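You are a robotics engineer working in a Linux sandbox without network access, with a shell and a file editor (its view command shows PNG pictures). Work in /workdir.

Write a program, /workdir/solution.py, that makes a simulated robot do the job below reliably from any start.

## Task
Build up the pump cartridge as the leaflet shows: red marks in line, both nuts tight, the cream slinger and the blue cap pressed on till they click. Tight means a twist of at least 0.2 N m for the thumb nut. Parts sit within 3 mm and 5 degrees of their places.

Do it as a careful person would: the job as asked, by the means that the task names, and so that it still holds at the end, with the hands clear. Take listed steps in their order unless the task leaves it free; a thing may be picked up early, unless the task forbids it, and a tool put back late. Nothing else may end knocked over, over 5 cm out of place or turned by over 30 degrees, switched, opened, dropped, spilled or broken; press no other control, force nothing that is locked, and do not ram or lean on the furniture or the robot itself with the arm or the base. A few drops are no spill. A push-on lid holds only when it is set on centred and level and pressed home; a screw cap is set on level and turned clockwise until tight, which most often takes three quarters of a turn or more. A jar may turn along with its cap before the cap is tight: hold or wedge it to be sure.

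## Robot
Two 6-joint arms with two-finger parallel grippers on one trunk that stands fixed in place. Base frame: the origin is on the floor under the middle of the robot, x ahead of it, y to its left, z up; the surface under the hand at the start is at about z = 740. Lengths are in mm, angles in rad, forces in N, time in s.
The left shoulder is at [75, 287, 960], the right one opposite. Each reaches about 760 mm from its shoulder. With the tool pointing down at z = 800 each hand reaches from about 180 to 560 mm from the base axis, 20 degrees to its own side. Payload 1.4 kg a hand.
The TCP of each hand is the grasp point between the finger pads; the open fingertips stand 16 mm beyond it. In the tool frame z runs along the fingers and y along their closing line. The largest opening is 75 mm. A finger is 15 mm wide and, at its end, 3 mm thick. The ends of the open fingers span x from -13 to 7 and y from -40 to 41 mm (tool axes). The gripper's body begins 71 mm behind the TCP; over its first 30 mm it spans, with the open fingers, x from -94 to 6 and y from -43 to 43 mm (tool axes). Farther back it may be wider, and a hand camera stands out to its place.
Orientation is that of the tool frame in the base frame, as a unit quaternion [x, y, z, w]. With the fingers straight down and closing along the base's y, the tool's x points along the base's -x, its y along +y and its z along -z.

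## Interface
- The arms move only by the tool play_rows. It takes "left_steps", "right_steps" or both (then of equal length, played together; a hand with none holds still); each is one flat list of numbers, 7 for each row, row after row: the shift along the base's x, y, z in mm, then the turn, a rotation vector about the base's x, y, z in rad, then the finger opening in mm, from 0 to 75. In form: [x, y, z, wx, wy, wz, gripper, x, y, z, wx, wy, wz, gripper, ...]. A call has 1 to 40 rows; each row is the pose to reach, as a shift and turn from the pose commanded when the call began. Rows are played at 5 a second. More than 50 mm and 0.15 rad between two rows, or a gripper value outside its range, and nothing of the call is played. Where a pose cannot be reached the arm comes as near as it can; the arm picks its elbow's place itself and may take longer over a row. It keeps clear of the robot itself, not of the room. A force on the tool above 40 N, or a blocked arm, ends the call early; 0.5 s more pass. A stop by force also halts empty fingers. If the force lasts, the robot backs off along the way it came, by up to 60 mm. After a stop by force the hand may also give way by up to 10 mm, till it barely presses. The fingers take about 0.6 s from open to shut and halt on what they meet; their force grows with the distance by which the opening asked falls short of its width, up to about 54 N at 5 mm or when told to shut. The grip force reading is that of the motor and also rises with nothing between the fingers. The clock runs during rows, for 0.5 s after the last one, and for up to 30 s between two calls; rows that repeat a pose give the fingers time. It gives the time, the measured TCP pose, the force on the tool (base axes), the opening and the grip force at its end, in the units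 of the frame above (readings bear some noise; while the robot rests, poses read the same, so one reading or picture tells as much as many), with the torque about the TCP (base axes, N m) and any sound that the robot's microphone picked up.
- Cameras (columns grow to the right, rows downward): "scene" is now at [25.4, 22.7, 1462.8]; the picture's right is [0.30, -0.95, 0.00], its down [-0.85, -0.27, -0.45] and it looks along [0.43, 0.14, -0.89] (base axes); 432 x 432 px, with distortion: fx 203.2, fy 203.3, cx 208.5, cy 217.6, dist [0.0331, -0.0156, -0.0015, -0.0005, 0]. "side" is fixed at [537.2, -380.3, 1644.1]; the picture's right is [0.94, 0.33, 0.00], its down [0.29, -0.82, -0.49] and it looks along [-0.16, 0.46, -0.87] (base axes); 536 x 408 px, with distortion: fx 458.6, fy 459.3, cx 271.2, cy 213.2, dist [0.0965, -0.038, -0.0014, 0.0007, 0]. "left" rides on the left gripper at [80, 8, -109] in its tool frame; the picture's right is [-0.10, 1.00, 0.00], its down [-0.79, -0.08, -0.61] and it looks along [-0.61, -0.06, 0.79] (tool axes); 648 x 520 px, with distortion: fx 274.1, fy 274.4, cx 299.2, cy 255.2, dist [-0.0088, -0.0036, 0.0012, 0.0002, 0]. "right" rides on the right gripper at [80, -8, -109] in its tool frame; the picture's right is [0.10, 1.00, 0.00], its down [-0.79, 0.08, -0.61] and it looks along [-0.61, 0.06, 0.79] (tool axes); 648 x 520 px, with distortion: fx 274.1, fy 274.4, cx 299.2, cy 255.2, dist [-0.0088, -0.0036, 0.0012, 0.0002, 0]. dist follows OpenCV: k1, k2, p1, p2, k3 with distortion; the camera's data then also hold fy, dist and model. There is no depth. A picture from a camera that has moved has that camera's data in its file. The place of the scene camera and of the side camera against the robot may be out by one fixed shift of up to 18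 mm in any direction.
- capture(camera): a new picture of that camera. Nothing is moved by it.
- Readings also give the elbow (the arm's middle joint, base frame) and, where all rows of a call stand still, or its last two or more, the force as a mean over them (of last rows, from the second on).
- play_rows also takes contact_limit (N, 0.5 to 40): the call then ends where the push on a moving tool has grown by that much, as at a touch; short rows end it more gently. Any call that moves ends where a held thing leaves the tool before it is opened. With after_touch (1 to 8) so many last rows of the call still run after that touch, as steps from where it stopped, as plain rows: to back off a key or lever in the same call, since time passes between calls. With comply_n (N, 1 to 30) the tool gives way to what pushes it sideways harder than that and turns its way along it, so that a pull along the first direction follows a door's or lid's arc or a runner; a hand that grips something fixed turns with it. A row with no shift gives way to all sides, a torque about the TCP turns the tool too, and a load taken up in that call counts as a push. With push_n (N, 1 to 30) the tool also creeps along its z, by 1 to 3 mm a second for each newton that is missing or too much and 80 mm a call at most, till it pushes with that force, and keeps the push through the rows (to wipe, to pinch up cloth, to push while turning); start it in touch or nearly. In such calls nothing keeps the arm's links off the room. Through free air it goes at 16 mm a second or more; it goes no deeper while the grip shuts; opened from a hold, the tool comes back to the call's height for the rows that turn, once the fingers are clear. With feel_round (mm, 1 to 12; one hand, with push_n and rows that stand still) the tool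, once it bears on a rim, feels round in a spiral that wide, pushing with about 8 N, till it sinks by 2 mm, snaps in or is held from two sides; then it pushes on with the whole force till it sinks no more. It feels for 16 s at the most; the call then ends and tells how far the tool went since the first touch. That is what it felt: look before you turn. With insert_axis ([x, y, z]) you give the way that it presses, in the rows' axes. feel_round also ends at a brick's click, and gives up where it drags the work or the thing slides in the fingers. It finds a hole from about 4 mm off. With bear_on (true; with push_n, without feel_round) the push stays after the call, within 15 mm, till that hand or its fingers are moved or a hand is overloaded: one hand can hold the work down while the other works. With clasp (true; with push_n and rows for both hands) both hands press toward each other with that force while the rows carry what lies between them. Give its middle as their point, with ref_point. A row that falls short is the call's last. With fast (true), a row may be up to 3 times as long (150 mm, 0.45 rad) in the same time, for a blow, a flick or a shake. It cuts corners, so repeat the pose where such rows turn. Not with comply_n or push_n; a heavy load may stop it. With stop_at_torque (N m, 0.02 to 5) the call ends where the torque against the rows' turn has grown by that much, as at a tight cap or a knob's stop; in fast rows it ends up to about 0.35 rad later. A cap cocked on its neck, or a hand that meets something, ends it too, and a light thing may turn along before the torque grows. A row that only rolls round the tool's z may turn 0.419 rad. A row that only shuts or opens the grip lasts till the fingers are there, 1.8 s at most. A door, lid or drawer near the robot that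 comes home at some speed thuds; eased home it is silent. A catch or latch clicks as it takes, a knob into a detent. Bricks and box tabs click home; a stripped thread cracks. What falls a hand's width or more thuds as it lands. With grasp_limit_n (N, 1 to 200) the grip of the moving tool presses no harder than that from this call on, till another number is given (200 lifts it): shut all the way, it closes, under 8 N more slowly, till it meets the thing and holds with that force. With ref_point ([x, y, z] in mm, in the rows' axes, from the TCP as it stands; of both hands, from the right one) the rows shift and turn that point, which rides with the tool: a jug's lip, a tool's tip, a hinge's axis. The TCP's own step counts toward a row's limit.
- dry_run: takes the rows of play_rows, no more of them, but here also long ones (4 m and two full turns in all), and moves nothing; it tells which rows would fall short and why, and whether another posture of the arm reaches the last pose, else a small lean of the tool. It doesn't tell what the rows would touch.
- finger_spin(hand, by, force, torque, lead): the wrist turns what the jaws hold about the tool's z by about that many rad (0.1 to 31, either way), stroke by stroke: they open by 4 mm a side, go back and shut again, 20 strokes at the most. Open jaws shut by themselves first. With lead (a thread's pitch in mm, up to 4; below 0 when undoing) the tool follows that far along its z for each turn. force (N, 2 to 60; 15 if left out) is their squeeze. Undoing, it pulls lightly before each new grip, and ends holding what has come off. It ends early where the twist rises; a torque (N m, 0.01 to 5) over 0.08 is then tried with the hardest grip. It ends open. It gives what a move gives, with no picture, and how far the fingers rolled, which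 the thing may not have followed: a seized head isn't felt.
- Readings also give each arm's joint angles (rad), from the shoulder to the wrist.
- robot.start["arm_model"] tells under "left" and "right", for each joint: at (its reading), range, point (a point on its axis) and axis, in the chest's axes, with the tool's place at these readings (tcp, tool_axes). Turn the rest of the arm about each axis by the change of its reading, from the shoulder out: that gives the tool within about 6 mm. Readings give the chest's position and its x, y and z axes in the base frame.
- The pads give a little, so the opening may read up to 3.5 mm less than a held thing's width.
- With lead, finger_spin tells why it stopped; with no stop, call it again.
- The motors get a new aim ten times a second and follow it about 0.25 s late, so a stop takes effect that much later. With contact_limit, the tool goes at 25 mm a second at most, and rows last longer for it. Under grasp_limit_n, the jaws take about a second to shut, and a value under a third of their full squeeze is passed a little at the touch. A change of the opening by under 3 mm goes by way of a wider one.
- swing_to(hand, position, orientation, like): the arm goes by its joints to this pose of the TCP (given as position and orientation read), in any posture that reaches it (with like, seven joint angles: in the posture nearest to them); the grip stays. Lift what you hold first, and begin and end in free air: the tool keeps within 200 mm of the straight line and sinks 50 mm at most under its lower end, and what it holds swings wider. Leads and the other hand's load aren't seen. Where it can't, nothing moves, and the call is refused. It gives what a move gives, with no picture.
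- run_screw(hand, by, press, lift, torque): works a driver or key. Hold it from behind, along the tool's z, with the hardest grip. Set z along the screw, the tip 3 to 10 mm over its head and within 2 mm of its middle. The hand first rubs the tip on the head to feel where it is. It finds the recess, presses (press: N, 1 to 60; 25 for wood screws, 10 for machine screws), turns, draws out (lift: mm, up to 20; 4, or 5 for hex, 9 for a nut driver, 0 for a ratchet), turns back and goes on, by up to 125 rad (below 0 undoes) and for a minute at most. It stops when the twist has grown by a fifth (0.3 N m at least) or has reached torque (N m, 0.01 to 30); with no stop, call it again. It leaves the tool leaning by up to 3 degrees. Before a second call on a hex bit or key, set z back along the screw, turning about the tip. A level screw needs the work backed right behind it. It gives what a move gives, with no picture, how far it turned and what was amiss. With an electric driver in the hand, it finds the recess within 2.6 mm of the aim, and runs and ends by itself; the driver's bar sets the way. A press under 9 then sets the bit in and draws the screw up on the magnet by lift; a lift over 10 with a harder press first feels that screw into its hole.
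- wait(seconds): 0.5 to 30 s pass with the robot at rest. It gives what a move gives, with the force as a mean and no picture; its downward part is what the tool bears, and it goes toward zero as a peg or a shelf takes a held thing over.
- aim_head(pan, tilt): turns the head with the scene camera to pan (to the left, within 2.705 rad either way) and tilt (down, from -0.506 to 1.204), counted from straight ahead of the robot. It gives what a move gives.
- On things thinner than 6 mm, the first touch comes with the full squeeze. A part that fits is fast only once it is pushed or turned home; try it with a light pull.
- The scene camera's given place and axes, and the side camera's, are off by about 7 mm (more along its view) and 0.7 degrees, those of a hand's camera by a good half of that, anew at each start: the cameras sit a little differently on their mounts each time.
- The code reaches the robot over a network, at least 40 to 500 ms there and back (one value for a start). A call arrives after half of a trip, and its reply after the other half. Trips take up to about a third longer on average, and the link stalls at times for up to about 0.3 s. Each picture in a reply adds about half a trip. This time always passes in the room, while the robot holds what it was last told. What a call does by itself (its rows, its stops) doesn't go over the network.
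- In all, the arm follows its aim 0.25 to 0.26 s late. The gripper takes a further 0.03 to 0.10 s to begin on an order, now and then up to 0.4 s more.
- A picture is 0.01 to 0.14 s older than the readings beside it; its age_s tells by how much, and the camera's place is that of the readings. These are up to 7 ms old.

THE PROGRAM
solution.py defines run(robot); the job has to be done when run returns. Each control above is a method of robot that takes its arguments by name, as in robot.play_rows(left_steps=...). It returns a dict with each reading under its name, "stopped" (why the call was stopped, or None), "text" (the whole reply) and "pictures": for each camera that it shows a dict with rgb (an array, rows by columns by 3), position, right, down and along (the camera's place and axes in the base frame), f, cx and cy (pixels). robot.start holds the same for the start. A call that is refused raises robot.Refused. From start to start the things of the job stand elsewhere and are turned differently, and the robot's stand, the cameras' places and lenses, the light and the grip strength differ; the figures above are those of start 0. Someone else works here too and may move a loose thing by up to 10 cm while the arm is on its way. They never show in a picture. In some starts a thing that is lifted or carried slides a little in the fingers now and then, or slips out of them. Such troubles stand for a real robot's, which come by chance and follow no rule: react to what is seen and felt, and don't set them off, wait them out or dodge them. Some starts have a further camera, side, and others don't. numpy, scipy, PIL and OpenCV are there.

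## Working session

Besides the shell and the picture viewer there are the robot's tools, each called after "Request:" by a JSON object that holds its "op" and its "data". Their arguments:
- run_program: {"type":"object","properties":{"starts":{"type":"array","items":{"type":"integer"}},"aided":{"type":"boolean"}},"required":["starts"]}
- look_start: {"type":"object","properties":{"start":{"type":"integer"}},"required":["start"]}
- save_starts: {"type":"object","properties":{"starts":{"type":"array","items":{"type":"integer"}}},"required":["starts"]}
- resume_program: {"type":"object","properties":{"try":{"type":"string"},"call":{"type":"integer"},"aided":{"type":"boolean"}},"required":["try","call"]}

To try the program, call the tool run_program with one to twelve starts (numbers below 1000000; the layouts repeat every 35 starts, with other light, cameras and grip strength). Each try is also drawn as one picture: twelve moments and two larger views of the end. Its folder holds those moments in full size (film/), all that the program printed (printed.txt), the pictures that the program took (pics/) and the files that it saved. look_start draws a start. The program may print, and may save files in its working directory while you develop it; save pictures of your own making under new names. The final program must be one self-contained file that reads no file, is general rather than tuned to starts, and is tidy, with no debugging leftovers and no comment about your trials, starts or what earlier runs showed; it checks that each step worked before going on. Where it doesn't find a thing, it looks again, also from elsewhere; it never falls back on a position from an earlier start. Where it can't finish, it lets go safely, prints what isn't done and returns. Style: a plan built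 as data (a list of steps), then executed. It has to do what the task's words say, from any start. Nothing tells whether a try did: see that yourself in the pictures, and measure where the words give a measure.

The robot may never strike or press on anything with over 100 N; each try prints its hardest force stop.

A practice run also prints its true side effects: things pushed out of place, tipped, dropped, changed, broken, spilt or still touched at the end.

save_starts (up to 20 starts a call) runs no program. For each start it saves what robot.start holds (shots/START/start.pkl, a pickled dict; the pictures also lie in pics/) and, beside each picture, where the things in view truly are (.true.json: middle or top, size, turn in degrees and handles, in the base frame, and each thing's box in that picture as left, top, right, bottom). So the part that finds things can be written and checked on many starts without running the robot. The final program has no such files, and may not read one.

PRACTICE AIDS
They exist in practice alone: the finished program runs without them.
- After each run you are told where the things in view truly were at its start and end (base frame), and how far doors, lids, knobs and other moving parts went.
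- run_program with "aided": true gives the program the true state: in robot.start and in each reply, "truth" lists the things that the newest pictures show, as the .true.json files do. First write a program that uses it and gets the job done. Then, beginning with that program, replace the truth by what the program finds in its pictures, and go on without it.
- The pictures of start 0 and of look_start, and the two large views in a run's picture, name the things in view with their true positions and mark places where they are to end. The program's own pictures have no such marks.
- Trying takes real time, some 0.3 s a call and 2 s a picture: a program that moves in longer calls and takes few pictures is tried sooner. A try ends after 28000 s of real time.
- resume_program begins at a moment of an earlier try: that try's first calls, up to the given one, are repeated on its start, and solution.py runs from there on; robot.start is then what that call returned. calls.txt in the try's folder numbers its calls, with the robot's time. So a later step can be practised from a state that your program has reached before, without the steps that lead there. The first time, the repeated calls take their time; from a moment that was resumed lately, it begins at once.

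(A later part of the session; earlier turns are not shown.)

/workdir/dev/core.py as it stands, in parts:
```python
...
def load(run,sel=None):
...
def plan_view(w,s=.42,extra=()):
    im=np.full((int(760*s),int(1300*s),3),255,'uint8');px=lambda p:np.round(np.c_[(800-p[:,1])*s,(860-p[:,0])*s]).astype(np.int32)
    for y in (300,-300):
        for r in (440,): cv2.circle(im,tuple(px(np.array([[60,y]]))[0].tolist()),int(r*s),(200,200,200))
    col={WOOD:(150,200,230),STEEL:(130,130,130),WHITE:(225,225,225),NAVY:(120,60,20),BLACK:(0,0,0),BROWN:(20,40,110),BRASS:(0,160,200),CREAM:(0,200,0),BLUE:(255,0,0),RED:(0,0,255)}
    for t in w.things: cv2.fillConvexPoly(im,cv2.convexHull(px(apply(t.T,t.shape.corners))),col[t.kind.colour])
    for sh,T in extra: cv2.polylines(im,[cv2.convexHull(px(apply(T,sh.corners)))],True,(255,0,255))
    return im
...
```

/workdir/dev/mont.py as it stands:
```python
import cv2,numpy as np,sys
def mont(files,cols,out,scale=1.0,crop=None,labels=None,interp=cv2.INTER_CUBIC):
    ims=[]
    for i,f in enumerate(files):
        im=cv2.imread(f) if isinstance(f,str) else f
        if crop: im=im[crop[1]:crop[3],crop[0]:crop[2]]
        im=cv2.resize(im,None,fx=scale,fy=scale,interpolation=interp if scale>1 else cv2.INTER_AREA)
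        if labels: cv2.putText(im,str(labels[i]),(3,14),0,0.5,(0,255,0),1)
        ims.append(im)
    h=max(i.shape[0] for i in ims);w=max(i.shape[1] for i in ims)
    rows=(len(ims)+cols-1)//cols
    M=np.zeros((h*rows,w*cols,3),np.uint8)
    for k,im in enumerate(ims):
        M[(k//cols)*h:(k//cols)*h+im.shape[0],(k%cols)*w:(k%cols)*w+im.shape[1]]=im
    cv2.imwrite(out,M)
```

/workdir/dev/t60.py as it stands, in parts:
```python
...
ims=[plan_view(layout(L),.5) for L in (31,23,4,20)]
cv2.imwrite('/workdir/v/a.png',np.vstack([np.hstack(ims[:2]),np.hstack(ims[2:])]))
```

Request:
{"op": "run_program", "data": {"starts": [211,216,219,224,225,226,230,231,233,238,241,244], "aided": true}}

```text
start 211: the program ran to its end; ended at 1125 s after 409 calls; force stops 0; side effects: none; picture: runs/034_start211/film.png
truly, at the start (base frame, mm): cartridge stand middle [566.0, 100.0, 794.0], turned -79.0 degrees; thick stator ring middle [415.0, 207.0, 751.0], turned -163.0 degrees; middle plate middle [505.0, 481.0, 760.0], turned 80.0 degrees; thin stator ring middle [557.0, 375.0, 763.0], turned 14.0 degrees; end cover middle [617.0, 547.0, 758.0], turned -122.0 degrees; tall rotor middle [545.0, 248.0, 766.0], turned 37.0 degrees; short rotor middle [663.0, 397.0, 762.0], turned -85.0 degrees; long vane middle [381.0, -90.0, 760.0], turned -90.0 degrees; short vane middle [598.0, -8.0, 748.0], turned 108.0 degrees; dowel pin middle [446.0, -90.0, 759.0], turned -90.0 degrees; clamp washer middle [446.0, -200.0, 764.0], turned -90.0 degrees; long vane middle [381.0, -145.0, 760.0], turned -90.0 degrees; short vane middle [449.0, 93.0, 748.0], turned 159.0 degrees; dowel pin middle [446.0, -145.0, 759.0], turned -90.0 degrees; clamp washer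 middle [446.0, -255.0, 764.0], turned -90.0 degrees; bearing bush middle [311.0, -194.0, 748.0], turned -18.0 degrees
truly, at the end (base frame, mm): cartridge stand middle [412.0, 91.0, 794.0], turned -45.0 degrees; thick stator ring middle [413.0, 90.0, 785.0], turned -45.0 degrees; middle plate middle [412.0, 90.0, 801.0], turned -45.0 degrees; thin stator ring middle [412.0, 91.0, 814.0], turned -45.0 degrees; end cover middle [666.0, 425.0, 746.0], turned -96.0 degrees; tall rotor middle [412.0, 91.0, 789.0], turned -44.0 degrees; short rotor middle [413.0, 91.0, 828.0], turned -44.0 degrees; short vane middle [402.0, 101.0, 814.0], turned 136.0 degrees; clamp washer middle [446.0, -200.0, 764.0], turned -90.0 degrees; short vane middle [425.0, 79.0, 814.0], turned 136.0 degrees; clamp washer middle [446.0, -255.0, 764.0], turned -90.0 degrees; bearing bush middle [311.0, -194.0, 748.0], turned -18.0 degrees; exhaust valve middle [463.0, -371.0, 750.0], turned -47.0 degrees; thumb nut middle [399.0, -286.0, 764.0], turned -92.0 degrees; thumb nut middle [612.0, -336.0, 749.0], turned -19.0 degrees; gas ballast cap middle [361.0, -18.0, 752.0], turned -67.0 degrees

start 216: the program ran to its end; ended at 2148 s after 788 calls; force stops 0; side effects: none; picture: runs/034_start216/film.png
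truly, at the start (base frame, mm): cartridge stand middle [496.0, 224.0, 794.0], turned -7.0 degrees; thick stator ring middle [392.0, 455.0, 766.0], turned -87.0 degrees; middle plate middle [399.0, 560.0, 760.0], turned 177.0 degrees; thin stator ring middle [338.0, 314.0, 748.0], turned -138.0 degrees; end cover middle [593.0, 399.0, 760.0], turned -145.0 degrees; tall rotor middle [472.0, 678.0, 764.0], turned 56.0 degrees; short rotor middle [582.0, 537.0, 777.0], turned -40.0 degrees; long vane middle [381.0, 10.0, 760.0], turned -90.0 degrees; short vane middle [542.0, 95.0, 748.0], turned -87.0 degrees; dowel pin middle [446.0, 10.0, 759.0], turned -90.0 degrees; clamp washer middle [446.0, -100.0, 764.0], turned -90.0 degrees; long vane middle [381.0, -45.0, 760.0], turned -90.0 degrees; short vane middle [538.0, -283.0, 748.0], turned -23.0 degrees; dowel pin middle [446.0, -45.0, 759.0], turned -90.0 degrees; clamp washer middle [446.0, -155.0, 764.0], turned -90.0 degrees; bearing bush middle [490.0, -312.0, 748.0], turned 129.0 degrees
truly, at the end (base frame, mm): cartridge stand middle [497.0, 224.0, 794.0], turned -8.0 degrees; thick stator ring middle [497.0, 225.0, 785.0], turned -8.0 degrees; middle plate middle [497.0, 224.0, 801.0], turned 173.0 degrees; thin stator ring middle [497.0, 225.0, 814.0], turned -8.0 degrees; end cover middle [497.0, 224.0, 828.0], turned -8.0 degrees; tall rotor middle [497.0, 224.0, 789.0], turned -7.0 degrees; short rotor middle [497.0, 225.0, 828.0], turned -7.0 degrees; clamp washer middle [537.0, 219.0, 836.0], turned -124.0 degrees; clamp washer middle [457.0, 229.0, 836.0], turned -87.0 degrees; bearing bush middle [497.0, 225.0, 833.0], turned 175.0 degrees; exhaust valve middle [762.0, -155.0, 747.0], turned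 -141.0 degrees; thumb nut middle [456.0, 229.0, 847.0], turned 158.0 degrees; thumb nut middle [537.0, 219.0, 847.0], turned -13.0 degrees; gas ballast cap middle [494.0, 203.0, 838.0], turned 101.0 degrees; oil slinger middle [497.0, 225.0, 848.0], turned 104.0 degrees; castings board middle [483.0, 527.0, 747.0], turned -87.0 degrees

start 219: the program ran to its end; ended at 2205 s after 821 calls; force stops 0; side effects: none; picture: runs/034_start219/film.png
truly, at the start (base frame, mm): cartridge stand middle [524.0, 35.0, 794.0], turned 15.0 degrees; thick stator ring middle [275.0, 302.0, 766.0], turned 163.0 degrees; middle plate middle [326.0, 552.0, 755.0], turned 44.0 degrees; thin stator ring middle [296.0, 444.0, 763.0], turned -4.0 degrees; end cover middle [571.0, 491.0, 755.0], turned 92.0 degrees; tall rotor middle [671.0, 376.0, 766.0], turned 6.0 degrees; short rotor middle [468.0, 460.0, 777.0], turned -113.0 degrees; long vane middle [331.0, -90.0, 760.0], turned -90.0 degrees; short vane middle [428.0, 145.0, 748.0], turned -101.0 degrees; dowel pin middle [396.0, -90.0, 759.0], turned -90.0 degrees; clamp washer middle [396.0, -200.0, 764.0], turned -90.0 degrees; long vane middle [331.0, -145.0, 760.0], turned -90.0 degrees; short vane middle [237.0, 12.0, 748.0], turned 110.0 degrees; dowel pin middle [396.0, -145.0, 759.0], turned -90.0 degrees; clamp washer middle [396.0, -255.0, 764.0], turned -90.0 degrees; bearing bush middle [625.0, -174.0, 748.0], turned 106.0 degrees
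truly, at the end (base frame, mm): cartridge stand middle [403.0, 19.0, 794.0], turned -26.0 degrees; thick stator ring middle [403.0, 18.0, 785.0], turned -26.0 degrees; middle plate middle [403.0, 19.0, 801.0], turned -26.0 degrees; thin stator ring middle [403.0, 19.0, 814.0], turned -26.0 degrees; end cover middle [403.0, 20.0, 828.0], turned -26.0 degrees; tall rotor middle [403.0, 18.0, 789.0], turned -25.0 degrees; short rotor middle [403.0, 19.0, 828.0], turned -24.0 degrees; clamp washer middle [440.0, 0.0, 836.0], turned -161.0 degrees; clamp washer middle [367.0, 37.0, 836.0], turned -5.0 degrees; bearing bush middle [403.0, 19.0, 833.0], turned 136.0 degrees; exhaust valve middle [412.0, 39.0, 835.0], turned 78.0 degrees; thumb nut middle [440.0, 1.0, 847.0], turned 45.0 degrees; thumb nut middle [367.0, 36.0, 847.0], turned -63.0 degrees; gas ballast cap middle [393.0, 0.0, 838.0], turned -156.0 degrees; oil slinger middle [403.0, 19.0, 848.0], turned -8.0 degrees; small parts board middle [431.0, -193.0, 751.0], turned -92.0 degrees

start 224: the program ran to its end; ended at 2198 s after 751 calls; force stops 0; side effects: none; picture: runs/034_start224/film.png
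truly, at the start (base frame, mm): cartridge stand middle [616.0, 75.0, 794.0], turned 178.0 degrees; thick stator ring middle [405.0, 385.0, 766.0], turned 174.0 degrees; middle plate middle [541.0, 402.0, 760.0], turned 173.0 degrees; thin stator ring middle [627.0, 497.0, 763.0], turned 166.0 degrees; end cover middle [390.0, 212.0, 746.0], turned 93.0 degrees; tall rotor middle [533.0, 206.0, 766.0], turned 6.0 degrees; short rotor middle [519.0, 312.0, 777.0], turned 148.0 degrees; long vane middle [431.0, -90.0, 760.0], turned -90.0 degrees; short vane middle [349.0, -174.0, 748.0], turned 90.0 degrees; dowel pin middle [496.0, -90.0, 759.0], turned -90.0 degrees; clamp washer middle [496.0, -200.0, 764.0], turned -90.0 degrees; long vane middle [431.0, -145.0, 760.0], turned -90.0 degrees; short vane middle [716.0, -90.0, 748.0], turned -54.0 degrees; dowel pin middle [496.0, -145.0, 759.0], turned -90.0 degrees; clamp washer middle [496.0, -255.0, 764.0], turned -90.0 degrees; bearing bush middle [483.0, 112.0, 748.0], turned 8.0 degrees
truly, at the end (base frame, mm): cartridge stand middle [403.0, 42.0, 794.0], turned -151.0 degrees; thick stator ring middle [404.0, 42.0, 785.0], turned -151.0 degrees; middle plate middle [404.0, 42.0, 801.0], turned -151.0 degrees; thin stator ring middle [403.0, 41.0, 814.0], turned -151.0 degrees; end cover middle [404.0, 42.0, 828.0], turned -150.0 degrees; tall rotor middle [404.0, 42.0, 789.0], turned 29.0 degrees; short rotor middle [404.0, 41.0, 828.0], turned -152.0 degrees; clamp washer middle [439.0, 61.0, 836.0], turned 15.0 degrees; clamp washer middle [368.0, 23.0, 836.0], turned -151.0 degrees; bearing bush middle [404.0, 41.0, 833.0], turned -79.0 degrees; exhaust valve middle [415.0, 23.0, 835.0], turned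 90.0 degrees; thumb nut middle [368.0, 22.0, 847.0], turned -43.0 degrees; thumb nut middle [439.0, 62.0, 847.0], turned 19.0 degrees; gas ballast cap middle [393.0, 60.0, 838.0], turned -35.0 degrees; oil slinger middle [404.0, 41.0, 848.0], turned 56.0 degrees; small parts board middle [536.0, -175.0, 751.0], turned -90.0 degrees

start 225: the program ran to its end; ended at 903 s after 330 calls; force stops 0; side effects: vp ring is still touched; picture: runs/034_start225/film.png
truly, at the start (base frame, mm): cartridge stand middle [611.0, 284.0, 794.0], turned 8.0 degrees; thick stator ring middle [411.0, 299.0, 751.0], turned 162.0 degrees; middle plate middle [672.0, 474.0, 757.0], turned 80.0 degrees; thin stator ring middle [424.0, 623.0, 763.0], turned 173.0 degrees; end cover middle [475.0, 176.0, 746.0], turned 93.0 degrees; tall rotor middle [566.0, 763.0, 766.0], turned 54.0 degrees; short rotor middle [473.0, 388.0, 769.0], turned -17.0 degrees; long vane middle [431.0, 60.0, 760.0], turned -90.0 degrees; short vane middle [566.0, 191.0, 748.0], turned -50.0 degrees; dowel pin middle [496.0, 60.0, 759.0], turned -90.0 degrees; clamp washer middle [496.0, -50.0, 764.0], turned -90.0 degrees; long vane middle [431.0, 5.0, 760.0], turned -90.0 degrees; short vane middle [356.0, 84.0, 748.0], turned -142.0 degrees; dowel pin middle [496.0, 5.0, 759.0], turned -90.0 degrees; clamp washer middle [496.0, -105.0, 764.0], turned -90.0 degrees; bearing bush middle [452.0, -191.0, 748.0], turned 41.0 degrees
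truly, at the end (base frame, mm): cartridge stand middle [499.0, 238.0, 794.0], turned -7.0 degrees; thick stator ring middle [500.0, 238.0, 785.0], turned -7.0 degrees; middle plate middle [672.0, 474.0, 757.0], turned 80.0 degrees; thin stator ring middle [422.0, 621.0, 824.0], turned 174.0 degrees; end cover middle [556.0, 511.0, 761.0], turned 90.0 degrees; tall rotor middle [500.0, 238.0, 789.0], turned -7.0 degrees; short rotor middle [473.0, 388.0, 769.0], turned -18.0 degrees; short vane middle [555.0, 173.0, 748.0], turned -7.0 degrees; clamp washer middle [496.0, -50.0, 764.0], turned -90.0 degrees; short vane middle [356.0, 84.0, 748.0], turned -142.0 degrees; clamp washer middle [496.0, -105.0, 764.0], turned -90.0 degrees; bearing bush middle [452.0, -191.0, 748.0], turned 41.0 degrees; exhaust valve middle [645.0, 166.0, 750.0], turned 133.0 degrees; thumb nut middle [704.0, 24.0, 749.0], turned -51.0 degrees; thumb nut middle [537.0, 131.0, 749.0], turned -105.0 degrees; gas ballast cap middle [509.0, -182.0, 752.0], turned -105.0 degrees
^^^^^^^^^^
  File "/workdir/src/m_job.py", line 147, in put_aside
    raise Trouble(f"there is no place to put the {part.kind.name} down")
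core.Trouble: there is no place to put the middle plate down

start 226: the program ran to its end; ended at 2547 s after 885 calls; force stops 0; side effects: none; picture: runs/034_start226/film.png
truly, at the start (base frame, mm): cartridge stand middle [520.0, 303.0, 794.0], turned 80.0 degrees; thick stator ring middle [388.0, 350.0, 751.0], turned 116.0 degrees; middle plate middle [392.0, 633.0, 760.0], turned 29.0 degrees; thin stator ring middle [625.0, 676.0, 757.0], turned 171.0 degrees; end cover middle [357.0, 506.0, 761.0], turned -122.0 degrees; tall rotor middle [609.0, 169.0, 766.0], turned 6.0 degrees; short rotor middle [257.0, 650.0, 762.0], turned -172.0 degrees; long vane middle [331.0, 60.0, 760.0], turned -90.0 degrees; short vane middle [427.0, 240.0, 748.0], turned 129.0 degrees; dowel pin middle [396.0, 60.0, 759.0], turned -90.0 degrees; clamp washer middle [396.0, -50.0, 764.0], turned -90.0 degrees; long vane middle [331.0, 5.0, 760.0], turned -90.0 degrees; short vane middle [617.0, -135.0, 748.0], turned 127.0 degrees; dowel pin middle [396.0, 5.0, 759.0], turned -90.0 degrees; clamp washer middle [396.0, -105.0, 764.0], turned -90.0 degrees; bearing bush middle [633.0, -98.0, 748.0], turned -78.0 degrees
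truly, at the end (base frame, mm): cartridge stand middle [501.0, 251.0, 794.0], turned 38.0 degrees; thick stator ring middle [502.0, 252.0, 785.0], turned 38.0 degrees; middle plate middle [500.0, 251.0, 801.0], turned 38.0 degrees; thin stator ring middle [501.0, 251.0, 814.0], turned 38.0 degrees; end cover middle [501.0, 252.0, 828.0], turned 38.0 degrees; tall rotor middle [501.0, 252.0, 789.0], turned 39.0 degrees; short rotor middle [501.0, 252.0, 828.0], turned -142.0 degrees; clamp washer middle [533.0, 276.0, 836.0], turned -47.0 degrees; clamp washer middle [470.0, 226.0, 836.0], turned 171.0 degrees; bearing bush middle [501.0, 252.0, 833.0], turned -135.0 degrees; exhaust valve middle [488.0, 269.0, 835.0], turned 81.0 degrees; thumb nut middle [533.0, 276.0, 847.0], turned -61.0 degrees; thumb nut middle [469.0, 226.0, 847.0], turned 132.0 degrees; gas ballast cap middle [515.0, 235.0, 838.0], turned 159.0 degrees; oil slinger middle [501.0, 252.0, 848.0], turned 1.0 degrees; cartridge leaflet middle [770.0, 248.0, 873.0], turned -89.0 degrees

start 230: the program ran to its end; ended at 2193 s after 738 calls; force stops 0; side effects: none; picture: runs/034_start230/film.png
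truly, at the start (base frame, mm): cartridge stand middle [404.0, 194.0, 794.0], turned 84.0 degrees; thick stator ring middle [302.0, 403.0, 766.0], turned -27.0 degrees; middle plate middle [623.0, 568.0, 745.0], turned 76.0 degrees; thin stator ring middle [265.0, 648.0, 757.0], turned 84.0 degrees; end cover middle [492.0, 638.0, 761.0], turned 88.0 degrees; tall rotor middle [540.0, 342.0, 766.0], turned 58.0 degrees; short rotor middle [412.0, 611.0, 777.0], turned -121.0 degrees; long vane middle [331.0, 10.0, 760.0], turned -90.0 degrees; dowel pin middle [396.0, 10.0, 759.0], turned -90.0 degrees; clamp washer middle [396.0, -100.0, 764.0], turned -90.0 degrees; long vane middle [331.0, -45.0, 760.0], turned -90.0 degrees; short vane middle [479.0, -275.0, 748.0], turned 150.0 degrees; dowel pin middle [396.0, -45.0, 759.0], turned -90.0 degrees; clamp washer middle [396.0, -155.0, 764.0], turned -90.0 degrees; bearing bush middle [336.0, 312.0, 748.0], turned -19.0 degrees; exhaust valve middle [564.0, 228.0, 750.0], turned 97.0 degrees
truly, at the end (base frame, mm): cartridge stand middle [404.0, 194.0, 794.0], turned 84.0 degrees; thick stator ring middle [405.0, 194.0, 785.0], turned 84.0 degrees; middle plate middle [405.0, 193.0, 801.0], turned -96.0 degrees; thin stator ring middle [405.0, 194.0, 814.0], turned 84.0 degrees; end cover middle [405.0, 194.0, 828.0], turned 84.0 degrees; tall rotor middle [405.0, 194.0, 789.0], turned -96.0 degrees; short rotor middle [405.0, 194.0, 828.0], turned -95.0 degrees; long vane middle [403.0, 177.0, 785.0], turned 85.0 degrees; clamp washer middle [410.0, 234.0, 836.0], turned 91.0 degrees; long vane middle [406.0, 208.0, 785.0], turned -97.0 degrees; short vane middle [403.0, 179.0, 814.0], turned -95.0 degrees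; bearing bush middle [405.0, 194.0, 833.0], turned -11.0 degrees; exhaust valve middle [384.0, 196.0, 835.0], turned 32.0 degrees; thumb nut middle [400.0, 153.0, 847.0], turned -144.0 degrees; thumb nut middle [409.0, 234.0, 847.0], turned -174.0 degrees; gas ballast cap middle [426.0, 192.0, 838.0], turned -11.0 degrees

start 231: the program ran to its end; ended at 2179 s after 799 calls; force stops 0; side effects: none; picture: runs/034_start231/film.png
truly, at the start (base frame, mm): cartridge stand middle [517.0, 111.0, 794.0], turned -1.0 degrees; thick stator ring middle [293.0, 309.0, 766.0], turned 169.0 degrees; middle plate middle [511.0, 557.0, 758.0], turned 83.0 degrees; thin stator ring middle [325.0, 461.0, 763.0], turned 13.0 degrees; end cover middle [540.0, 304.0, 761.0], turned -134.0 degrees; tall rotor middle [578.0, 403.0, 764.0], turned -32.0 degrees; short rotor middle [416.0, 237.0, 762.0], turned 102.0 degrees; long vane middle [331.0, -90.0, 760.0], turned -90.0 degrees; short vane middle [251.0, -320.0, 748.0], turned -86.0 degrees; dowel pin middle [396.0, -90.0, 759.0], turned -90.0 degrees; clamp washer middle [396.0, -200.0, 764.0], turned -90.0 degrees; long vane middle [331.0, -145.0, 760.0], turned -90.0 degrees; short vane middle [256.0, -137.0, 748.0], turned 25.0 degrees; dowel pin middle [396.0, -145.0, 759.0], turned -90.0 degrees; clamp washer middle [396.0, -255.0, 764.0], turned -90.0 degrees; bearing bush middle [387.0, -378.0, 748.0], turned 23.0 degrees
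truly, at the end (base frame, mm): cartridge stand middle [432.0, 50.0, 794.0], turned -20.0 degrees; thick stator ring middle [431.0, 51.0, 785.0], turned -20.0 degrees; middle plate middle [432.0, 50.0, 801.0], turned -20.0 degrees; thin stator ring middle [431.0, 50.0, 814.0], turned -20.0 degrees; end cover middle [433.0, 50.0, 828.0], turned -20.0 degrees; tall rotor middle [432.0, 50.0, 789.0], turned -19.0 degrees; short rotor middle [432.0, 51.0, 828.0], turned -19.0 degrees; long vane middle [415.0, 56.0, 785.0], turned -20.0 degrees; short vane middle [417.0, 55.0, 814.0], turned -19.0 degrees; clamp washer middle [470.0, 36.0, 836.0], turned -40.0 degrees; long vane middle [447.0, 45.0, 785.0], turned -20.0 degrees; short vane middle [447.0, 45.0, 814.0], turned 161.0 degrees; clamp washer middle [394.0, 64.0, 836.0], turned -177.0 degrees; bearing bush middle [433.0, 50.0, 833.0], turned -107.0 degrees; exhaust valve middle [440.0, 70.0, 835.0], turned -147.0 degrees; thumb nut middle [394.0, 64.0, 847.0], turned 59.0 degrees

start 233: the program ran to its end; ended at 2407 s after 800 calls; force stops 0; side effects: none; picture: runs/034_start233/film.png
truly, at the start (base frame, mm): cartridge stand middle [424.0, 97.0, 794.0], turned -147.0 degrees; thick stator ring middle [621.0, 380.0, 766.0], turned -156.0 degrees; middle plate middle [639.0, 630.0, 755.0], turned -105.0 degrees; thin stator ring middle [482.0, 516.0, 763.0], turned -149.0 degrees; end cover middle [591.0, 208.0, 746.0], turned -47.0 degrees; tall rotor middle [467.0, 262.0, 766.0], turned 32.0 degrees; short rotor middle [713.0, 606.0, 762.0], turned 50.0 degrees; long vane middle [431.0, -40.0, 760.0], turned -90.0 degrees; short vane middle [520.0, -310.0, 748.0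], turned 105.0 degrees; dowel pin middle [496.0, -40.0, 759.0], turned -90.0 degrees; clamp washer middle [496.0, -150.0, 764.0], turned -90.0 degrees; long vane middle [431.0, -95.0, 760.0], turned -90.0 degrees; short vane middle [442.0, -283.0, 748.0], turned -94.0 degrees; dowel pin middle [496.0, -95.0, 759.0], turned -90.0 degrees; clamp washer middle [496.0, -205.0, 764.0], turned -90.0 degrees; bearing bush middle [682.0, 89.0, 748.0], turned 128.0 degrees
truly, at the end (base frame, mm): cartridge stand middle [424.0, 97.0, 794.0], turned -147.0 degrees; thick stator ring middle [424.0, 97.0, 785.0], turned -147.0 degrees; middle plate middle [425.0, 97.0, 801.0], turned -147.0 degrees; thin stator ring middle [425.0, 97.0, 814.0], turned -147.0 degrees; end cover middle [425.0, 97.0, 828.0], turned -147.0 degrees; tall rotor middle [424.0, 97.0, 789.0], turned 33.0 degrees; short rotor middle [425.0, 97.0, 828.0], turned -147.0 degrees; clamp washer middle [390.0, 75.0, 836.0], turned -147.0 degrees; clamp washer middle [457.0, 119.0, 836.0], turned -109.0 degrees; bearing bush middle [425.0, 98.0, 833.0], turned 180.0 degrees; exhaust valve middle [437.0, 79.0, 835.0], turned -141.0 degrees; thumb nut middle [458.0, 119.0, 847.0], turned -67.0 degrees; thumb nut middle [390.0, 75.0, 847.0], turned 22.0 degrees; gas ballast cap middle [413.0, 116.0, 838.0], turned -135.0 degrees; oil slinger middle [425.0, 97.0, 848.0], turned -86.0 degrees; small parts board middle [536.0, -125.0, 751.0], turned -90.0 degrees

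start 238: the program ran to its end; ended at 2188 s after 790 calls; force stops 0; side effects: none; picture: runs/034_start238/film.png
truly, at the start (base frame, mm): cartridge stand middle [360.0, 192.0, 794.0], turned -80.0 degrees; thick stator ring middle [267.0, 331.0, 751.0], turned -172.0 degrees; middle plate middle [413.0, 686.0, 745.0], turned 172.0 degrees; thin stator ring middle [279.0, 665.0, 760.0], turned 73.0 degrees; end cover middle [414.0, 464.0, 761.0], turned -95.0 degrees; tall rotor middle [501.0, 340.0, 766.0], turned -112.0 degrees; short rotor middle [521.0, 554.0, 777.0], turned 25.0 degrees; long vane middle [281.0, 10.0, 760.0], turned -90.0 degrees; short vane middle [366.0, -268.0, 748.0], turned 82.0 degrees; dowel pin middle [346.0, 10.0, 759.0], turned -90.0 degrees; clamp washer middle [346.0, -100.0, 764.0], turned -90.0 degrees; long vane middle [281.0, -45.0, 760.0], turned -90.0 degrees; short vane middle [531.0, -255.0, 748.0], turned -62.0 degrees; dowel pin middle [346.0, -45.0, 759.0], turned -90.0 degrees; clamp washer middle [346.0, -155.0, 764.0], turned -90.0 degrees; bearing bush middle [229.0, 201.0, 748.0], turned -81.0 degrees
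truly, at the end (base frame, mm): cartridge stand middle [359.0, 192.0, 794.0], turned -80.0 degrees; thick stator ring middle [360.0, 192.0, 785.0], turned -80.0 degrees; middle plate middle [360.0, 192.0, 801.0], turned 100.0 degrees; thin stator ring middle [359.0, 193.0, 814.0], turned -80.0 degrees; end cover middle [360.0, 193.0, 828.0], turned -80.0 degrees; tall rotor middle [359.0, 192.0, 789.0], turned -79.0 degrees; short rotor middle [359.0, 192.0, 828.0], turned -79.0 degrees; long vane middle [363.0, 176.0, 785.0], turned -79.0 degrees; clamp washer middle [366.0, 152.0, 836.0], turned 166.0 degrees; long vane middle [356.0, 207.0, 785.0], turned -79.0 degrees; bearing bush middle [360.0, 192.0, 833.0], turned -127.0 degrees; exhaust valve middle [381.0, 196.0, 835.0], turned 20.0 degrees; thumb nut middle [366.0, 152.0, 847.0], turned 178.0 degrees; thumb nut middle [353.0, 232.0, 847.0], turned -137.0 degrees; gas ballast cap middle [339.0, 189.0, 838.0], turned -18.0 degrees; oil slinger middle [359.0, 192.0, 848.0], turned 21.0 degrees

start 241: the program ran to its end; ended at 986 s after 352 calls; force stops 0; side effects: none; picture: runs/034_start241/film.png
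truly, at the start (base frame, mm): cartridge stand middle [606.0, 229.0, 794.0], turned -9.0 degrees; thick stator ring middle [483.0, 385.0, 766.0], turned -12.0 degrees; middle plate middle [659.0, 637.0, 745.0], turned -7.0 degrees; thin stator ring middle [490.0, 543.0, 763.0], turned -113.0 degrees; end cover middle [384.0, 238.0, 746.0], turned 143.0 degrees; tall rotor middle [695.0, 348.0, 764.0], turned -13.0 degrees; short rotor middle [350.0, 363.0, 762.0], turned 82.0 degrees; long vane middle [431.0, -40.0, 760.0], turned -90.0 degrees; short vane middle [455.0, 144.0, 748.0], turned -23.0 degrees; dowel pin middle [496.0, -40.0, 759.0], turned -90.0 degrees; clamp washer middle [496.0, -150.0, 764.0], turned -90.0 degrees; long vane middle [431.0, -95.0, 760.0], turned -90.0 degrees; short vane middle [548.0, 96.0, 748.0], turned -5.0 degrees; dowel pin middle [496.0, -95.0, 759.0], turned -90.0 degrees; clamp washer middle [496.0, -205.0, 764.0], turned -90.0 degrees; bearing bush middle [652.0, -319.0, 748.0], turned 126.0 degrees
truly, at the end (base frame, mm): cartridge stand middle [487.0, 221.0, 794.0], turned -11.0 degrees; thick stator ring middle [488.0, 221.0, 785.0], turned -11.0 degrees; middle plate middle [611.0, 639.0, 745.0], turned -2.0 degrees; thin stator ring middle [490.0, 543.0, 763.0], turned -113.0 degrees; end cover middle [416.0, 77.0, 746.0], turned -150.0 degrees; tall rotor middle [488.0, 221.0, 789.0], turned -12.0 degrees; short rotor middle [350.0, 363.0, 762.0], turned 82.0 degrees; long vane middle [503.0, 217.0, 785.0], turned -12.0 degrees; short vane middle [455.0, 144.0, 748.0], turned -23.0 degrees; clamp washer middle [496.0, -149.0, 764.0], turned -90.0 degrees; long vane middle [471.0, 224.0, 785.0], turned -10.0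 degrees; short vane middle [548.0, 96.0, 748.0], turned -5.0 degrees; dowel pin middle [464.0, 243.0, 775.0], turned 169.0 degrees; clamp washer middle [496.0, -204.0, 764.0], turned -90.0 degrees; bearing bush middle [652.0, -319.0, 748.0], turned 126.0 degrees; exhaust valve middle [514.0, 117.0, 750.0], turned 110.0 degrees

start 244: the program ran to its end; ended at 751 s after 295 calls; force stops 0; side effects: none; picture: runs/034_start244/film.png
truly, at the start (base frame, mm): cartridge stand middle [524.0, 68.0, 794.0], turned 125.0 degrees; thick stator ring middle [343.0, 443.0, 766.0], turned 91.0 degrees; middle plate middle [344.0, 570.0, 745.0], turned -2.0 degrees; thin stator ring middle [629.0, 449.0, 748.0], turned 23.0 degrees; end cover middle [354.0, 202.0, 746.0], turned -134.0 degrees; tall rotor middle [592.0, 207.0, 766.0], turned 163.0 degrees; short rotor middle [479.0, 311.0, 777.0], turned -104.0 degrees; long vane middle [331.0, -90.0, 760.0], turned -90.0 degrees; short vane middle [252.0, -338.0, 748.0], turned 130.0 degrees; dowel pin middle [396.0, -90.0, 759.0], turned -90.0 degrees; clamp washer middle [396.0, -200.0, 764.0], turned -90.0 degrees; long vane middle [331.0, -145.0, 760.0], turned -90.0 degrees; short vane middle [647.0, -334.0, 748.0], turned 58.0 degrees; dowel pin middle [396.0, -145.0, 759.0], turned -90.0 degrees; clamp washer middle [396.0, -255.0, 764.0], turned -90.0 degrees; bearing bush middle [260.0, -251.0, 748.0], turned -63.0 degrees
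truly, at the end (base frame, mm): cartridge stand middle [440.0, 95.0, 794.0], turned 129.0 degrees; thick stator ring middle [441.0, 95.0, 785.0], turned 129.0 degrees; middle plate middle [377.0, 549.0, 756.0], turned 96.0 degrees; thin stator ring middle [629.0, 449.0, 748.0], turned 23.0 degrees; end cover middle [354.0, 202.0, 746.0], turned -134.0 degrees; tall rotor middle [440.0, 95.0, 789.0], turned 130.0 degrees; short rotor middle [480.0, 308.0, 777.0], turned -103.0 degrees; long vane middle [450.0, 82.0, 785.0], turned -49.0 degrees; short vane middle [252.0, -338.0, 748.0], turned 130.0 degrees; dowel pin middle [410.0, 106.0, 775.0], turned -46.0 degrees; clamp washer middle [396.0, -200.0, 764.0], turned -90.0 degrees; long vane middle [430.0, 107.0, 785.0], turned -48.0 degrees; short vane middle [647.0, -334.0, 748.0], turned 58.0 degrees; clamp washer middle [396.0, -255.0, 764.0], turned -90.0 degrees; bearing bush middle [260.0, -251.0, 748.0], turned -63.0 degrees; exhaust valve middle [280.0, 92.0, 750.0], turned 173.0 degrees
```

```bash
cd /workdir/dev; python sm.py '034*' | cut -c1-1100
```

```text
## 034_start211: 51 sv; 358 [11+] end cover is not where it was; 374 [11+] end cover cannot be gripped where it lay x2; 404 [11+]GAVE UP end cover ('end cover cannot be gripped where it lay'); 409 end real 1503s cpu 153s; 
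## 034_start216: 63 sv; 377 [12+] left arm cannot go straight there; 445 [14+] left arm cannot go straight there; 481 TQ x4; 558 SLIP; 560 [15+] thumb nut does not come tight; 565 TQ; 622 !snap; 646 !stopped in row 14 (right hand): the arm was blocked (hand on something outside);  stopped ; 646 [18+] stopped in row 14 (right hand): arm was blocked (hand on something ou; 659 !stopped in row 14 (right hand): the arm was blocked (hand on something outside);  stopped ; 659 [18+] stopped in row 14 (right hand): arm was blocked (hand on something ou; 692 !snap; 705 [19+] fingers, 0.0 mm apart, missed red valve; 728 [19+] red valve cannot be gripped where it lay x2; 770 [19+]GAVE UP red valve ('red valve cannot be gripped where it lay'); 788 end real 2776s cpu 221s; 
## 034_start219: 75 sv; 499 [13+] washer does not go home x2; 615 TQ x7; 749 !snap x2; 821 end real 2897s cpu 279s; 
## 034_start224: 63 sv; 541 TQ x7; 683 !snap x2; 751 end real 2799s cpu 217s; 
## 034_start225: 57 sv; 189 SLIP; 321 [6+] there is no place to put middle plate down x3; 327 [6+]GAVE UP middle plate ('there is no place to put middle plate down'); 327 [6+] there is no place to put middle plate down x3; 330 end real 1295s cpu 197s; 
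## 034_start226: 75 sv; 185 [3+] tall rotor is not where it was; 447 !left hand out of reach, approached as far as the arm can: row 5 (row 5: the arm would meet; 447 [9+] left arm fell short; 661 TQ x5; 746 [15+] thumb nut does not come tight; 752 TQ; 812 !snap x2; 885 end real 3095s cpu 371s; 
## 034_start230: 63 sv; 302 [9+] short vane does not go in x2; 512 TQ x13; 677 !snap x2; 738 end real 2862s cpu 185s; 
## 034_start231: 123 sv; 238 [3+] left arm cannot go straight there; 242 [3+] tall rotor is not where it was; 575 TQ x4; 598 [15+] left arm cannot go straight there; 665 TQ x4; 740 !snap x2; 799 end real 2767s cpu 277s; 
## 034_start233: 105 sv; 322 [8+] fingers, 0.3 mm apart, missed short rotor; 567 TQ x6; 690 [17+] slinger cannot be gripped where it lay; 716 !snap x2; 800 end real 2959s cpu 297s; 
## 034_start238: 51 sv; 107 [1+] dowel pin does not go in x2; 538 TQ x12; 597 [14+] thumb nut does not come tight; 603 TQ x6; 728 !snap x2; 790 end real 2723s cpu 180s; 
## 034_start241: 69 sv; 192 [3+] tall rotor is not where it was x2; 294 [6+] middle plate cannot be gripped where it lay x3; 347 [6+]GAVE UP middle plate ('middle plate cannot be gripped where it lay'); 352 end real 1307s cpu 196s; 
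## 034_start244: 63 sv; 235 [6+] fingers, 70.5 mm apart, missed middle plate; 251 [6+] fingers, 75.0 mm apart, missed middle plate; 266 [6+] fingers, 74.9 mm apart, missed middle plate; 284 SLIP; 284 [6+]GAVE UP middle plate Stopped('stopped in row 6 (left hand): held thing; 295 end real 1121s cpu 131s; 
```

```bash
cd /workdir/dev; W=200 ./lg 034_start211 352 392 | grep -v "see .* tray\|see . stand"; echo; W=200 ./lg 034_start225 0 330 "identify|plan_slide|set_down|middle|thin|SLIP|left the|checkpoint" | grep -v "see .* tray\|see . stand" | grep -E "plate|ring|cover|checkpoint|left the" | cut -c1-150 | head -70
```

```text
 355 see l thin stator ring q=0.67 n=752 d=182 [0.1 0.2 0.1 -0.1 0 0]
 355 see l short rotor q=0.59 n=323 d=175 [0.1 0 0.1 0 0 0]
 356 see r thin stator ring q=0.64 n=609 d=161 [-0.3 0.3 0.3 0.1 0 0.1]
 356 see r short rotor q=0.68 n=509 d=157 [-0.1 0.1 0.1 0 0 0.2]
 356 inspect [0.64 -0.49] [355, 356] [([-14.1, 0.0], 66.0, -179, 0), ([17.7, 0.7], 66.0, -179, 0)] 
 356 ==== checkpoint 11 short vane real 1358s cpu 124s
 356 tell_way_round 38 -123 tilt 15 true [([715.0, 524.0, 746.0], -104.0, 0)] 
 356 choose_grip end cover at [612 552 752] cost 22.39 left w=60.0 lean=44 
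 358 see l end cover q=0.12 n=572 d=174 [0 0 0 0 0 0]
 358 PRINT trying again: the end cover is not where it was
 358 Hand.back_off 
 358 Hand.back_off 
 360 find_nested end cover 0 
 366 close_looks [614 552 755] 164.0 [362, 364, 366] 
 366 identify [712.5 527.5 749] end cover 0.74 tilt 0 proof 66 
 366 seek end cover [(array([711., 527., 746]), 0)] true [([715.0, 524.0, 746.0], -104.0, 0)] [2.4s]
 366 tell_way_round 66 -104 tilt 0 true [([715.0, 524.0, 746.0], -104.0, 0)] 
 366 choose_grip end cover at [711 527 740] cost inf 
 366 improvised end cover 7.2 open 55 lean 47 at [37 2 24] across [-0.8 0.1 0.5] [4.9s]
 368 see l end cover q=0.67 n=752 d=182 [-0.4 -0.6 -0.9 -0.1 0 0]
 370 see l end cover q=0.67 n=812 d=159 [0.5 0.5 0.3 0 0 -0.2]
 374 Hand.back_off 
 374 draw_nearer [1.8s]
 374 PRINT trying again: the end cover cannot be gripped where it lay
 374 Hand.back_off 
 374 Hand.back_off 
 375 find_nested end cover 0 
 381 close_looks [661 407 755] 164.0 [377, 379, 381] 
 381 identify [670 425 749] end cover 0.81 tilt 0 proof 29 
 381 seek end cover [(array([668., 423., 746]), 0)] true [([672.0, 421.0, 746.0], -101.0, 0)] [2.5s]
 381 tell_way_round 29 -100 tilt 0 true [([672.0, 421.0, 746.0], -101.0, 0)] 
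 381 choose_grip end cover at [668 423 740] cost inf 
 381 improvised end cover inf open 55 lean 23 at [29 -18 24] across [0.1 -0.9 -0.3] [5.3s]
 383 see l end cover q=0.72 n=785 d=184 [0 0.2 -0.5 -0.1 0 0]
 385 see l end cover q=0.69 n=852 d=160 [-0.1 -0.1 -0.3 0 0 0]
 389 Hand.back_off 
 389 draw_nearer [1.6s]
 389 PRINT trying again: the end cover cannot be gripped where it lay
 389 Hand.back_off 
 389 Hand.back_off 
 390 find_nested end cover 0 

 33 identify [530 535 753] plate tray 0.68 tilt 0 proof 0 
 33 identify [475 177.5 749] end cover 0.80 tilt 0 proof 49 [1.9s]
 33 identify [407.5 300 762] thick stator ring 0.83 tilt 0 proof 62 [1.5s]
 33 identify [420 622.5 775] thin stator ring 0.79 tilt 0 proof 36 [1.0s]
 33 identify [472.5 640 749] middle plate -0.26 tilt 0 proof 0 [2.9s]
 39 identify [425 627.5 775] middle plate 0.32 tilt 0 proof 0 [3.2s]
 39 identify [365 632.5 775] middle plate -0.16 tilt 1 proof 0 [2.5s]
 45 identify [412.5 622.5 775] middle plate 0.27 tilt 1 proof 0 [2.7s]
 57 identify [452.5 -192.5 749] bearing bush 0.49 tilt 1 proof 0 [1.5s]
 57 ==== checkpoint survey real 437s cpu 84s
 57 plan_slide [-260 -40 0] ['end cover', 'thick stator ring'] [3.5s]
 70 plan_slide [-260 -40 0] ['end cover'] [3.2s]
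 111 ==== checkpoint stand real 631s cpu 106s
 132 ==== checkpoint 1 dowel pin real 685s cpu 111s
 154 ==== checkpoint 2 dowel pin real 741s cpu 115s
 180 ==== checkpoint 3 thick stator ring real 810s cpu 118s
 189 !! play_rows stopped in row 8 (left hand): the held thing left the tool; the commanded pose is now the measured one ['stopped in row 8 (left hand
 189 line_up TROUBLE stopped in row 8 (left hand): the held thing left the tool; the commanded pose is now the measured one
 189 PRINT trying again: stopped in row 8 (left hand): the held thing left the tool; the commanded pose is now the measured one
 269 ==== checkpoint 4 tall rotor real 1151s cpu 180s
 291 ==== checkpoint 5 long vane real 1204s cpu 183s
 312 ==== checkpoint 6 long vane real 1241s cpu 186s
 312 choose_grip middle plate at [421 624 763] cost inf 
 312 improvised middle plate 0.9 open 75 lean 1 at [-5 1 -1] across [0 1 0] [6.0s]
 314 see l middle plate q=0.40 n=261 d=193 [7.3 -1.4 0.3 0 0 0.5]
 316 see l middle plate q=0.43 n=299 d=163 [0.5 -0.7 0.4 0.1 0.1 0]
 321 see l middle plate q=0.46 n=787 d=144 [-5.2 1.1 5.6 -0.5 -0.3 -0.4]
 321 PRINT trying again: there is no place to put the middle plate down
 324 PRINT trying again: there is no place to put the middle plate down
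 325 PRINT trying again: there is no place to put the middle plate down
 327 GAVE UP middle plate Trouble('there is no place to put the middle plate down')
 327 PRINT trying again: there is no place to put the middle plate down
 328 PRINT trying again: there is no place to put the middle plate down
 329 PRINT trying again: there is no place to put the middle plate down
core.Trouble: there is no place to put the middle plate down
```

```bash
cd /workdir/dev; cat > pv.py <<'E'
from core import *
import core,__main__
ims=[]
for a in sys.argv[1:]:
    r,n=a.split(':');fs=sorted(glob.glob(f'/workdir/runs/{r}/ck_*.pkl'));f=[x for x in fs if int(x[-8:-4])<=int(n)][-1]
    w=pickle.load(open(f,'rb'))[0].world;im=plan_view(w);cv2.putText(im,a,(5,15),0,.5,(0,0,0));ims.append(im)
if len(ims)%2: ims.append(ims[0]*0)
cv2.imwrite('/workdir/v/a.png',np.vstack([np.hstack(ims[k:k+2]) for k in range(0,len(ims),2)]))
E
python pv.py 034_start211:356 034_start225:60 034_start241:290 034_start244:230; W=200 ./lg 034_start241 280 350 | grep -v "see \|back_off\|find_nested\|close_looks\|identify"; echo;  W=200 ./lg 034_start244 222 290 | grep -v "see .* tray\|back_off\|find_nested\|close_looks\|identify\|PRINT"
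```

```text
 281 tap 21.5 aim [0 0] [-1.6 0.2 18.3] [-1.4 0 15.8] F [-3 0.7 0.3] 
 281 lower [-1.4 0 15.8] lean 22 left 
 286 inspect [0.57 0.4] [285, 286] [([16.5, -0.9], 34.0, -1, 0), ([-16.3, -0.1], 34.0, 1, 0)] 
 286 ==== checkpoint 6 long vane real 1126s cpu 152s
 286 choose_grip middle plate at [662 640 741] cost inf 
 286 improvised middle plate 7.2 open 65 lean 52 at [31 -2 23] across [0.9 -0.1 -0.4] [3.8s]
 294 draw_nearer [1.6s]
 294 PRINT trying again: the middle plate cannot be gripped where it lay
 302 seek middle plate [(array([652., 639., 745]), 0)] true [([649.0, 637.0, 745.0], -6.0, 0)] [5.1s]
 302 choose_grip middle plate at [652 639 740] cost inf 
 302 improvised middle plate 7.2 open 59 lean 47 at [-31 1 20] across [-0.9 0 -0.3] [4.8s]
 310 draw_nearer [2.0s]
 310 PRINT trying again: the middle plate cannot be gripped where it lay
 323 seek middle plate [(array([641., 640., 745]), 0)] true [([639.0, 638.0, 745.0], -4.0, 0)] [8.3s]
 323 choose_grip middle plate at [641 640 740] cost inf 
 323 improvised middle plate 5.2 open 64 lean 47 at [30 -13 11] across [0.9 -0.3 -0.1] [4.2s]
 332 draw_nearer [2.1s]
 332 PRINT trying again: the middle plate cannot be gripped where it lay
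 339 seek middle plate [(array([631., 640., 745]), 0)] true [([628.0, 639.0, 745.0], -3.0, 0)] [4.1s]
 339 choose_grip middle plate at [631 640 740] cost inf 
 339 improvised middle plate 7.3 open 31 lean 46 at [-43 1 16] across [-0.9 0 -0.3] [4.5s]
 347 draw_nearer [2.1s]
 347 GAVE UP middle plate Trouble('the middle plate cannot be gripped where it lay')
 350 END 16 [([0.0, 0.0], 0.0, 0, 0), ([1.0, 0.2], 34.0, 0, 0), ([1.0, 0.2], 23.0, -1, 0), ([16.5, -0.9], 34.0, -1, 0), ([-16.3, -0.1], 34.0, 1, 0)]

 223 tap 21.5 aim [0 0] [-0.7 0.8 18.7] [-0.3 0.3 15.7] F [0.5 -0.1 -1] 
 223 lower [-0.3 0.3 15.7] lean 21 left 
 227 see l stand q=0.65 n=818 d=194 [0.3 0.5 -0.5 0.1 -0.1 -0.1]
 227 see l thick stator ring q=0.67 n=975 d=203 [-0.3 -0.1 0 0 0.1 0]
 227 see l tall rotor q=0.65 n=375 d=199 [0 0.1 0 0 0 0]
 228 see r stand q=0.66 n=914 d=216 [0 0 0 0 0 0]
 228 see r thick stator ring q=0.75 n=902 d=220 [0 0.1 0 0 0 0]
 228 see r tall rotor q=0.62 n=551 d=218 [0 0 -0.1 0 0 0]
 228 inspect [0.61 0.23] [227, 228] [([-16.4, 0.4], 34.0, -178, 0), ([15.6, 0.2], 34.0, -177, 0)] 
 228 ==== checkpoint 6 long vane real 894s cpu 100s
 228 choose_grip middle plate at [342 573 740] cost inf 
 228 improvised middle plate 2.7 open 71 lean 0 at [25 -5 5] across [0 -1 0] [3.9s]
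 230 see l middle plate q=0.69 n=658 d=196 [0.6 1.5 -0.5 0.1 0 0]
 232 see l middle plate q=0.67 n=726 d=173 [0.2 -0.1 0.1 0 0 0.1]
 235 close_on TROUBLE the fingers, 70.5 mm apart, missed the middle plate
 244 seek middle plate [(array([341., 572., 745]), 0)] true [([344.0, 570.0, 745.0], -2.0, 0)] [2.6s]
 244 choose_grip middle plate at [341 572 740] cost inf 
 244 improvised middle plate 3.9 open 75 lean 0 at [-11 5 4] across [0 -1 0] [4.4s]
 246 see l middle plate q=0.66 n=768 d=174 [-0.2 -0.2 -0.5 0.1 0 0.1]
 248 see l middle plate q=0.65 n=865 d=152 [0 0.1 -0.1 0 0 0]
 251 close_on TROUBLE the fingers, 75.0 mm apart, missed the middle plate
 259 seek middle plate [(array([342., 572., 745]), 0)] true [([344.0, 570.0, 745.0], -2.0, 0)] [2.3s]
 259 choose_grip middle plate at [342 572 740] cost inf 
 259 improvised middle plate 4.5 open 74 lean 0 at [-28 -5 4] across [0.4 -0.9 0] [4.4s]
 261 see l middle plate q=0.79 n=747 d=168 [0.2 0.7 -1 0.1 0.1 0.1]
 263 see l middle plate q=0.72 n=836 d=145 [0 0.1 0 0 0 -0.1]
 266 close_on TROUBLE the fingers, 74.9 mm apart, missed the middle plate
 274 seek middle plate [(array([342., 572., 745]), 0)] true [([344.0, 570.0, 745.0], -2.0, 0)] [2.1s]
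 274 choose_grip middle plate at [342 572 740] cost inf 
 274 improvised middle plate 3.7 open 73 lean 0 at [27 -4 5] across [0.4 0.9 0] [4.0s]
 276 see l middle plate q=0.77 n=906 d=169 [0.1 0.2 -0.3 0 -0.1 0]
 278 see l middle plate q=0.71 n=1022 d=146 [-0.1 0.2 -0.3 0 -0.1 0.1]
 281 close_on 60.9 of 0.0 
 283 see l middle plate q=0.76 n=844 d=138 [-3.4 2.8 -8.1 -3.9 -18 -9.9]
 283 choose_grip middle plate at [359 436 772] cost 0.87 left w=60.0 lean=18 
 283 choose_grip middle plate at [360 436 772] cost 0.87 left w=60.0 lean=18 
 283 choose_grip middle plate at [361 433 772] cost 0.87 left w=60.0 lean=18 
 283 choose_grip middle plate at [361 435 772] cost 0.87 left w=60.0 lean=18 
 283 choose_grip middle plate at [313 619 757] cost 0.87 left w=60.0 lean=18 
 283 choose_grip middle plate at [316 617 757] cost 0.87 left w=60.0 lean=18 
 283 choose_grip middle plate at [314 619 757] cost 0.87 left w=60.0 lean=18 
 283 choose_grip middle plate at [316 617 757] cost 0.91 left w=60.0 lean=18 
 283 choose_grip middle plate at [380 353 772] cost 0.87 left w=60.0 lean=18 
 283 choose_grip middle plate at [379 352 772] cost 0.87 left w=60.0 lean=18 
 283 choose_grip middle plate at [379 355 772] cost 0.87 left w=60.0 lean=18 
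 283 choose_grip middle plate at [377 355 772] cost 0.87 left w=60.0 lean=18 
 283 choose_grip middle plate at [361 619 757] cost 0.87 left w=60.0 lean=18 
 283 choose_grip middle plate at [362 618 757] cost 0.88 left w=60.0 lean=18 
 283 choose_grip middle plate at [362 617 757] cost 0.87 left w=60.0 lean=18 
 283 choose_grip middle plate at [361 619 757] cost 0.87 left w=60.0 lean=18 
 284 !! play_rows stopped in row 6 (left hand): the held thing left the tool; the commanded pose is now the measured one ['stopped in row 6 (left hand): the held thing left the tool; the commanded pos
 284 set_down TROUBLE stopped in row 6 (left hand): the held thing left the tool; the commanded pose is now the measured one
 284 GAVE UP middle plate Stopped('stopped in row 6 (left hand): the held thing left the tool; the commanded pose is now the measured one')
 290 set_down [383 474 796] 
```

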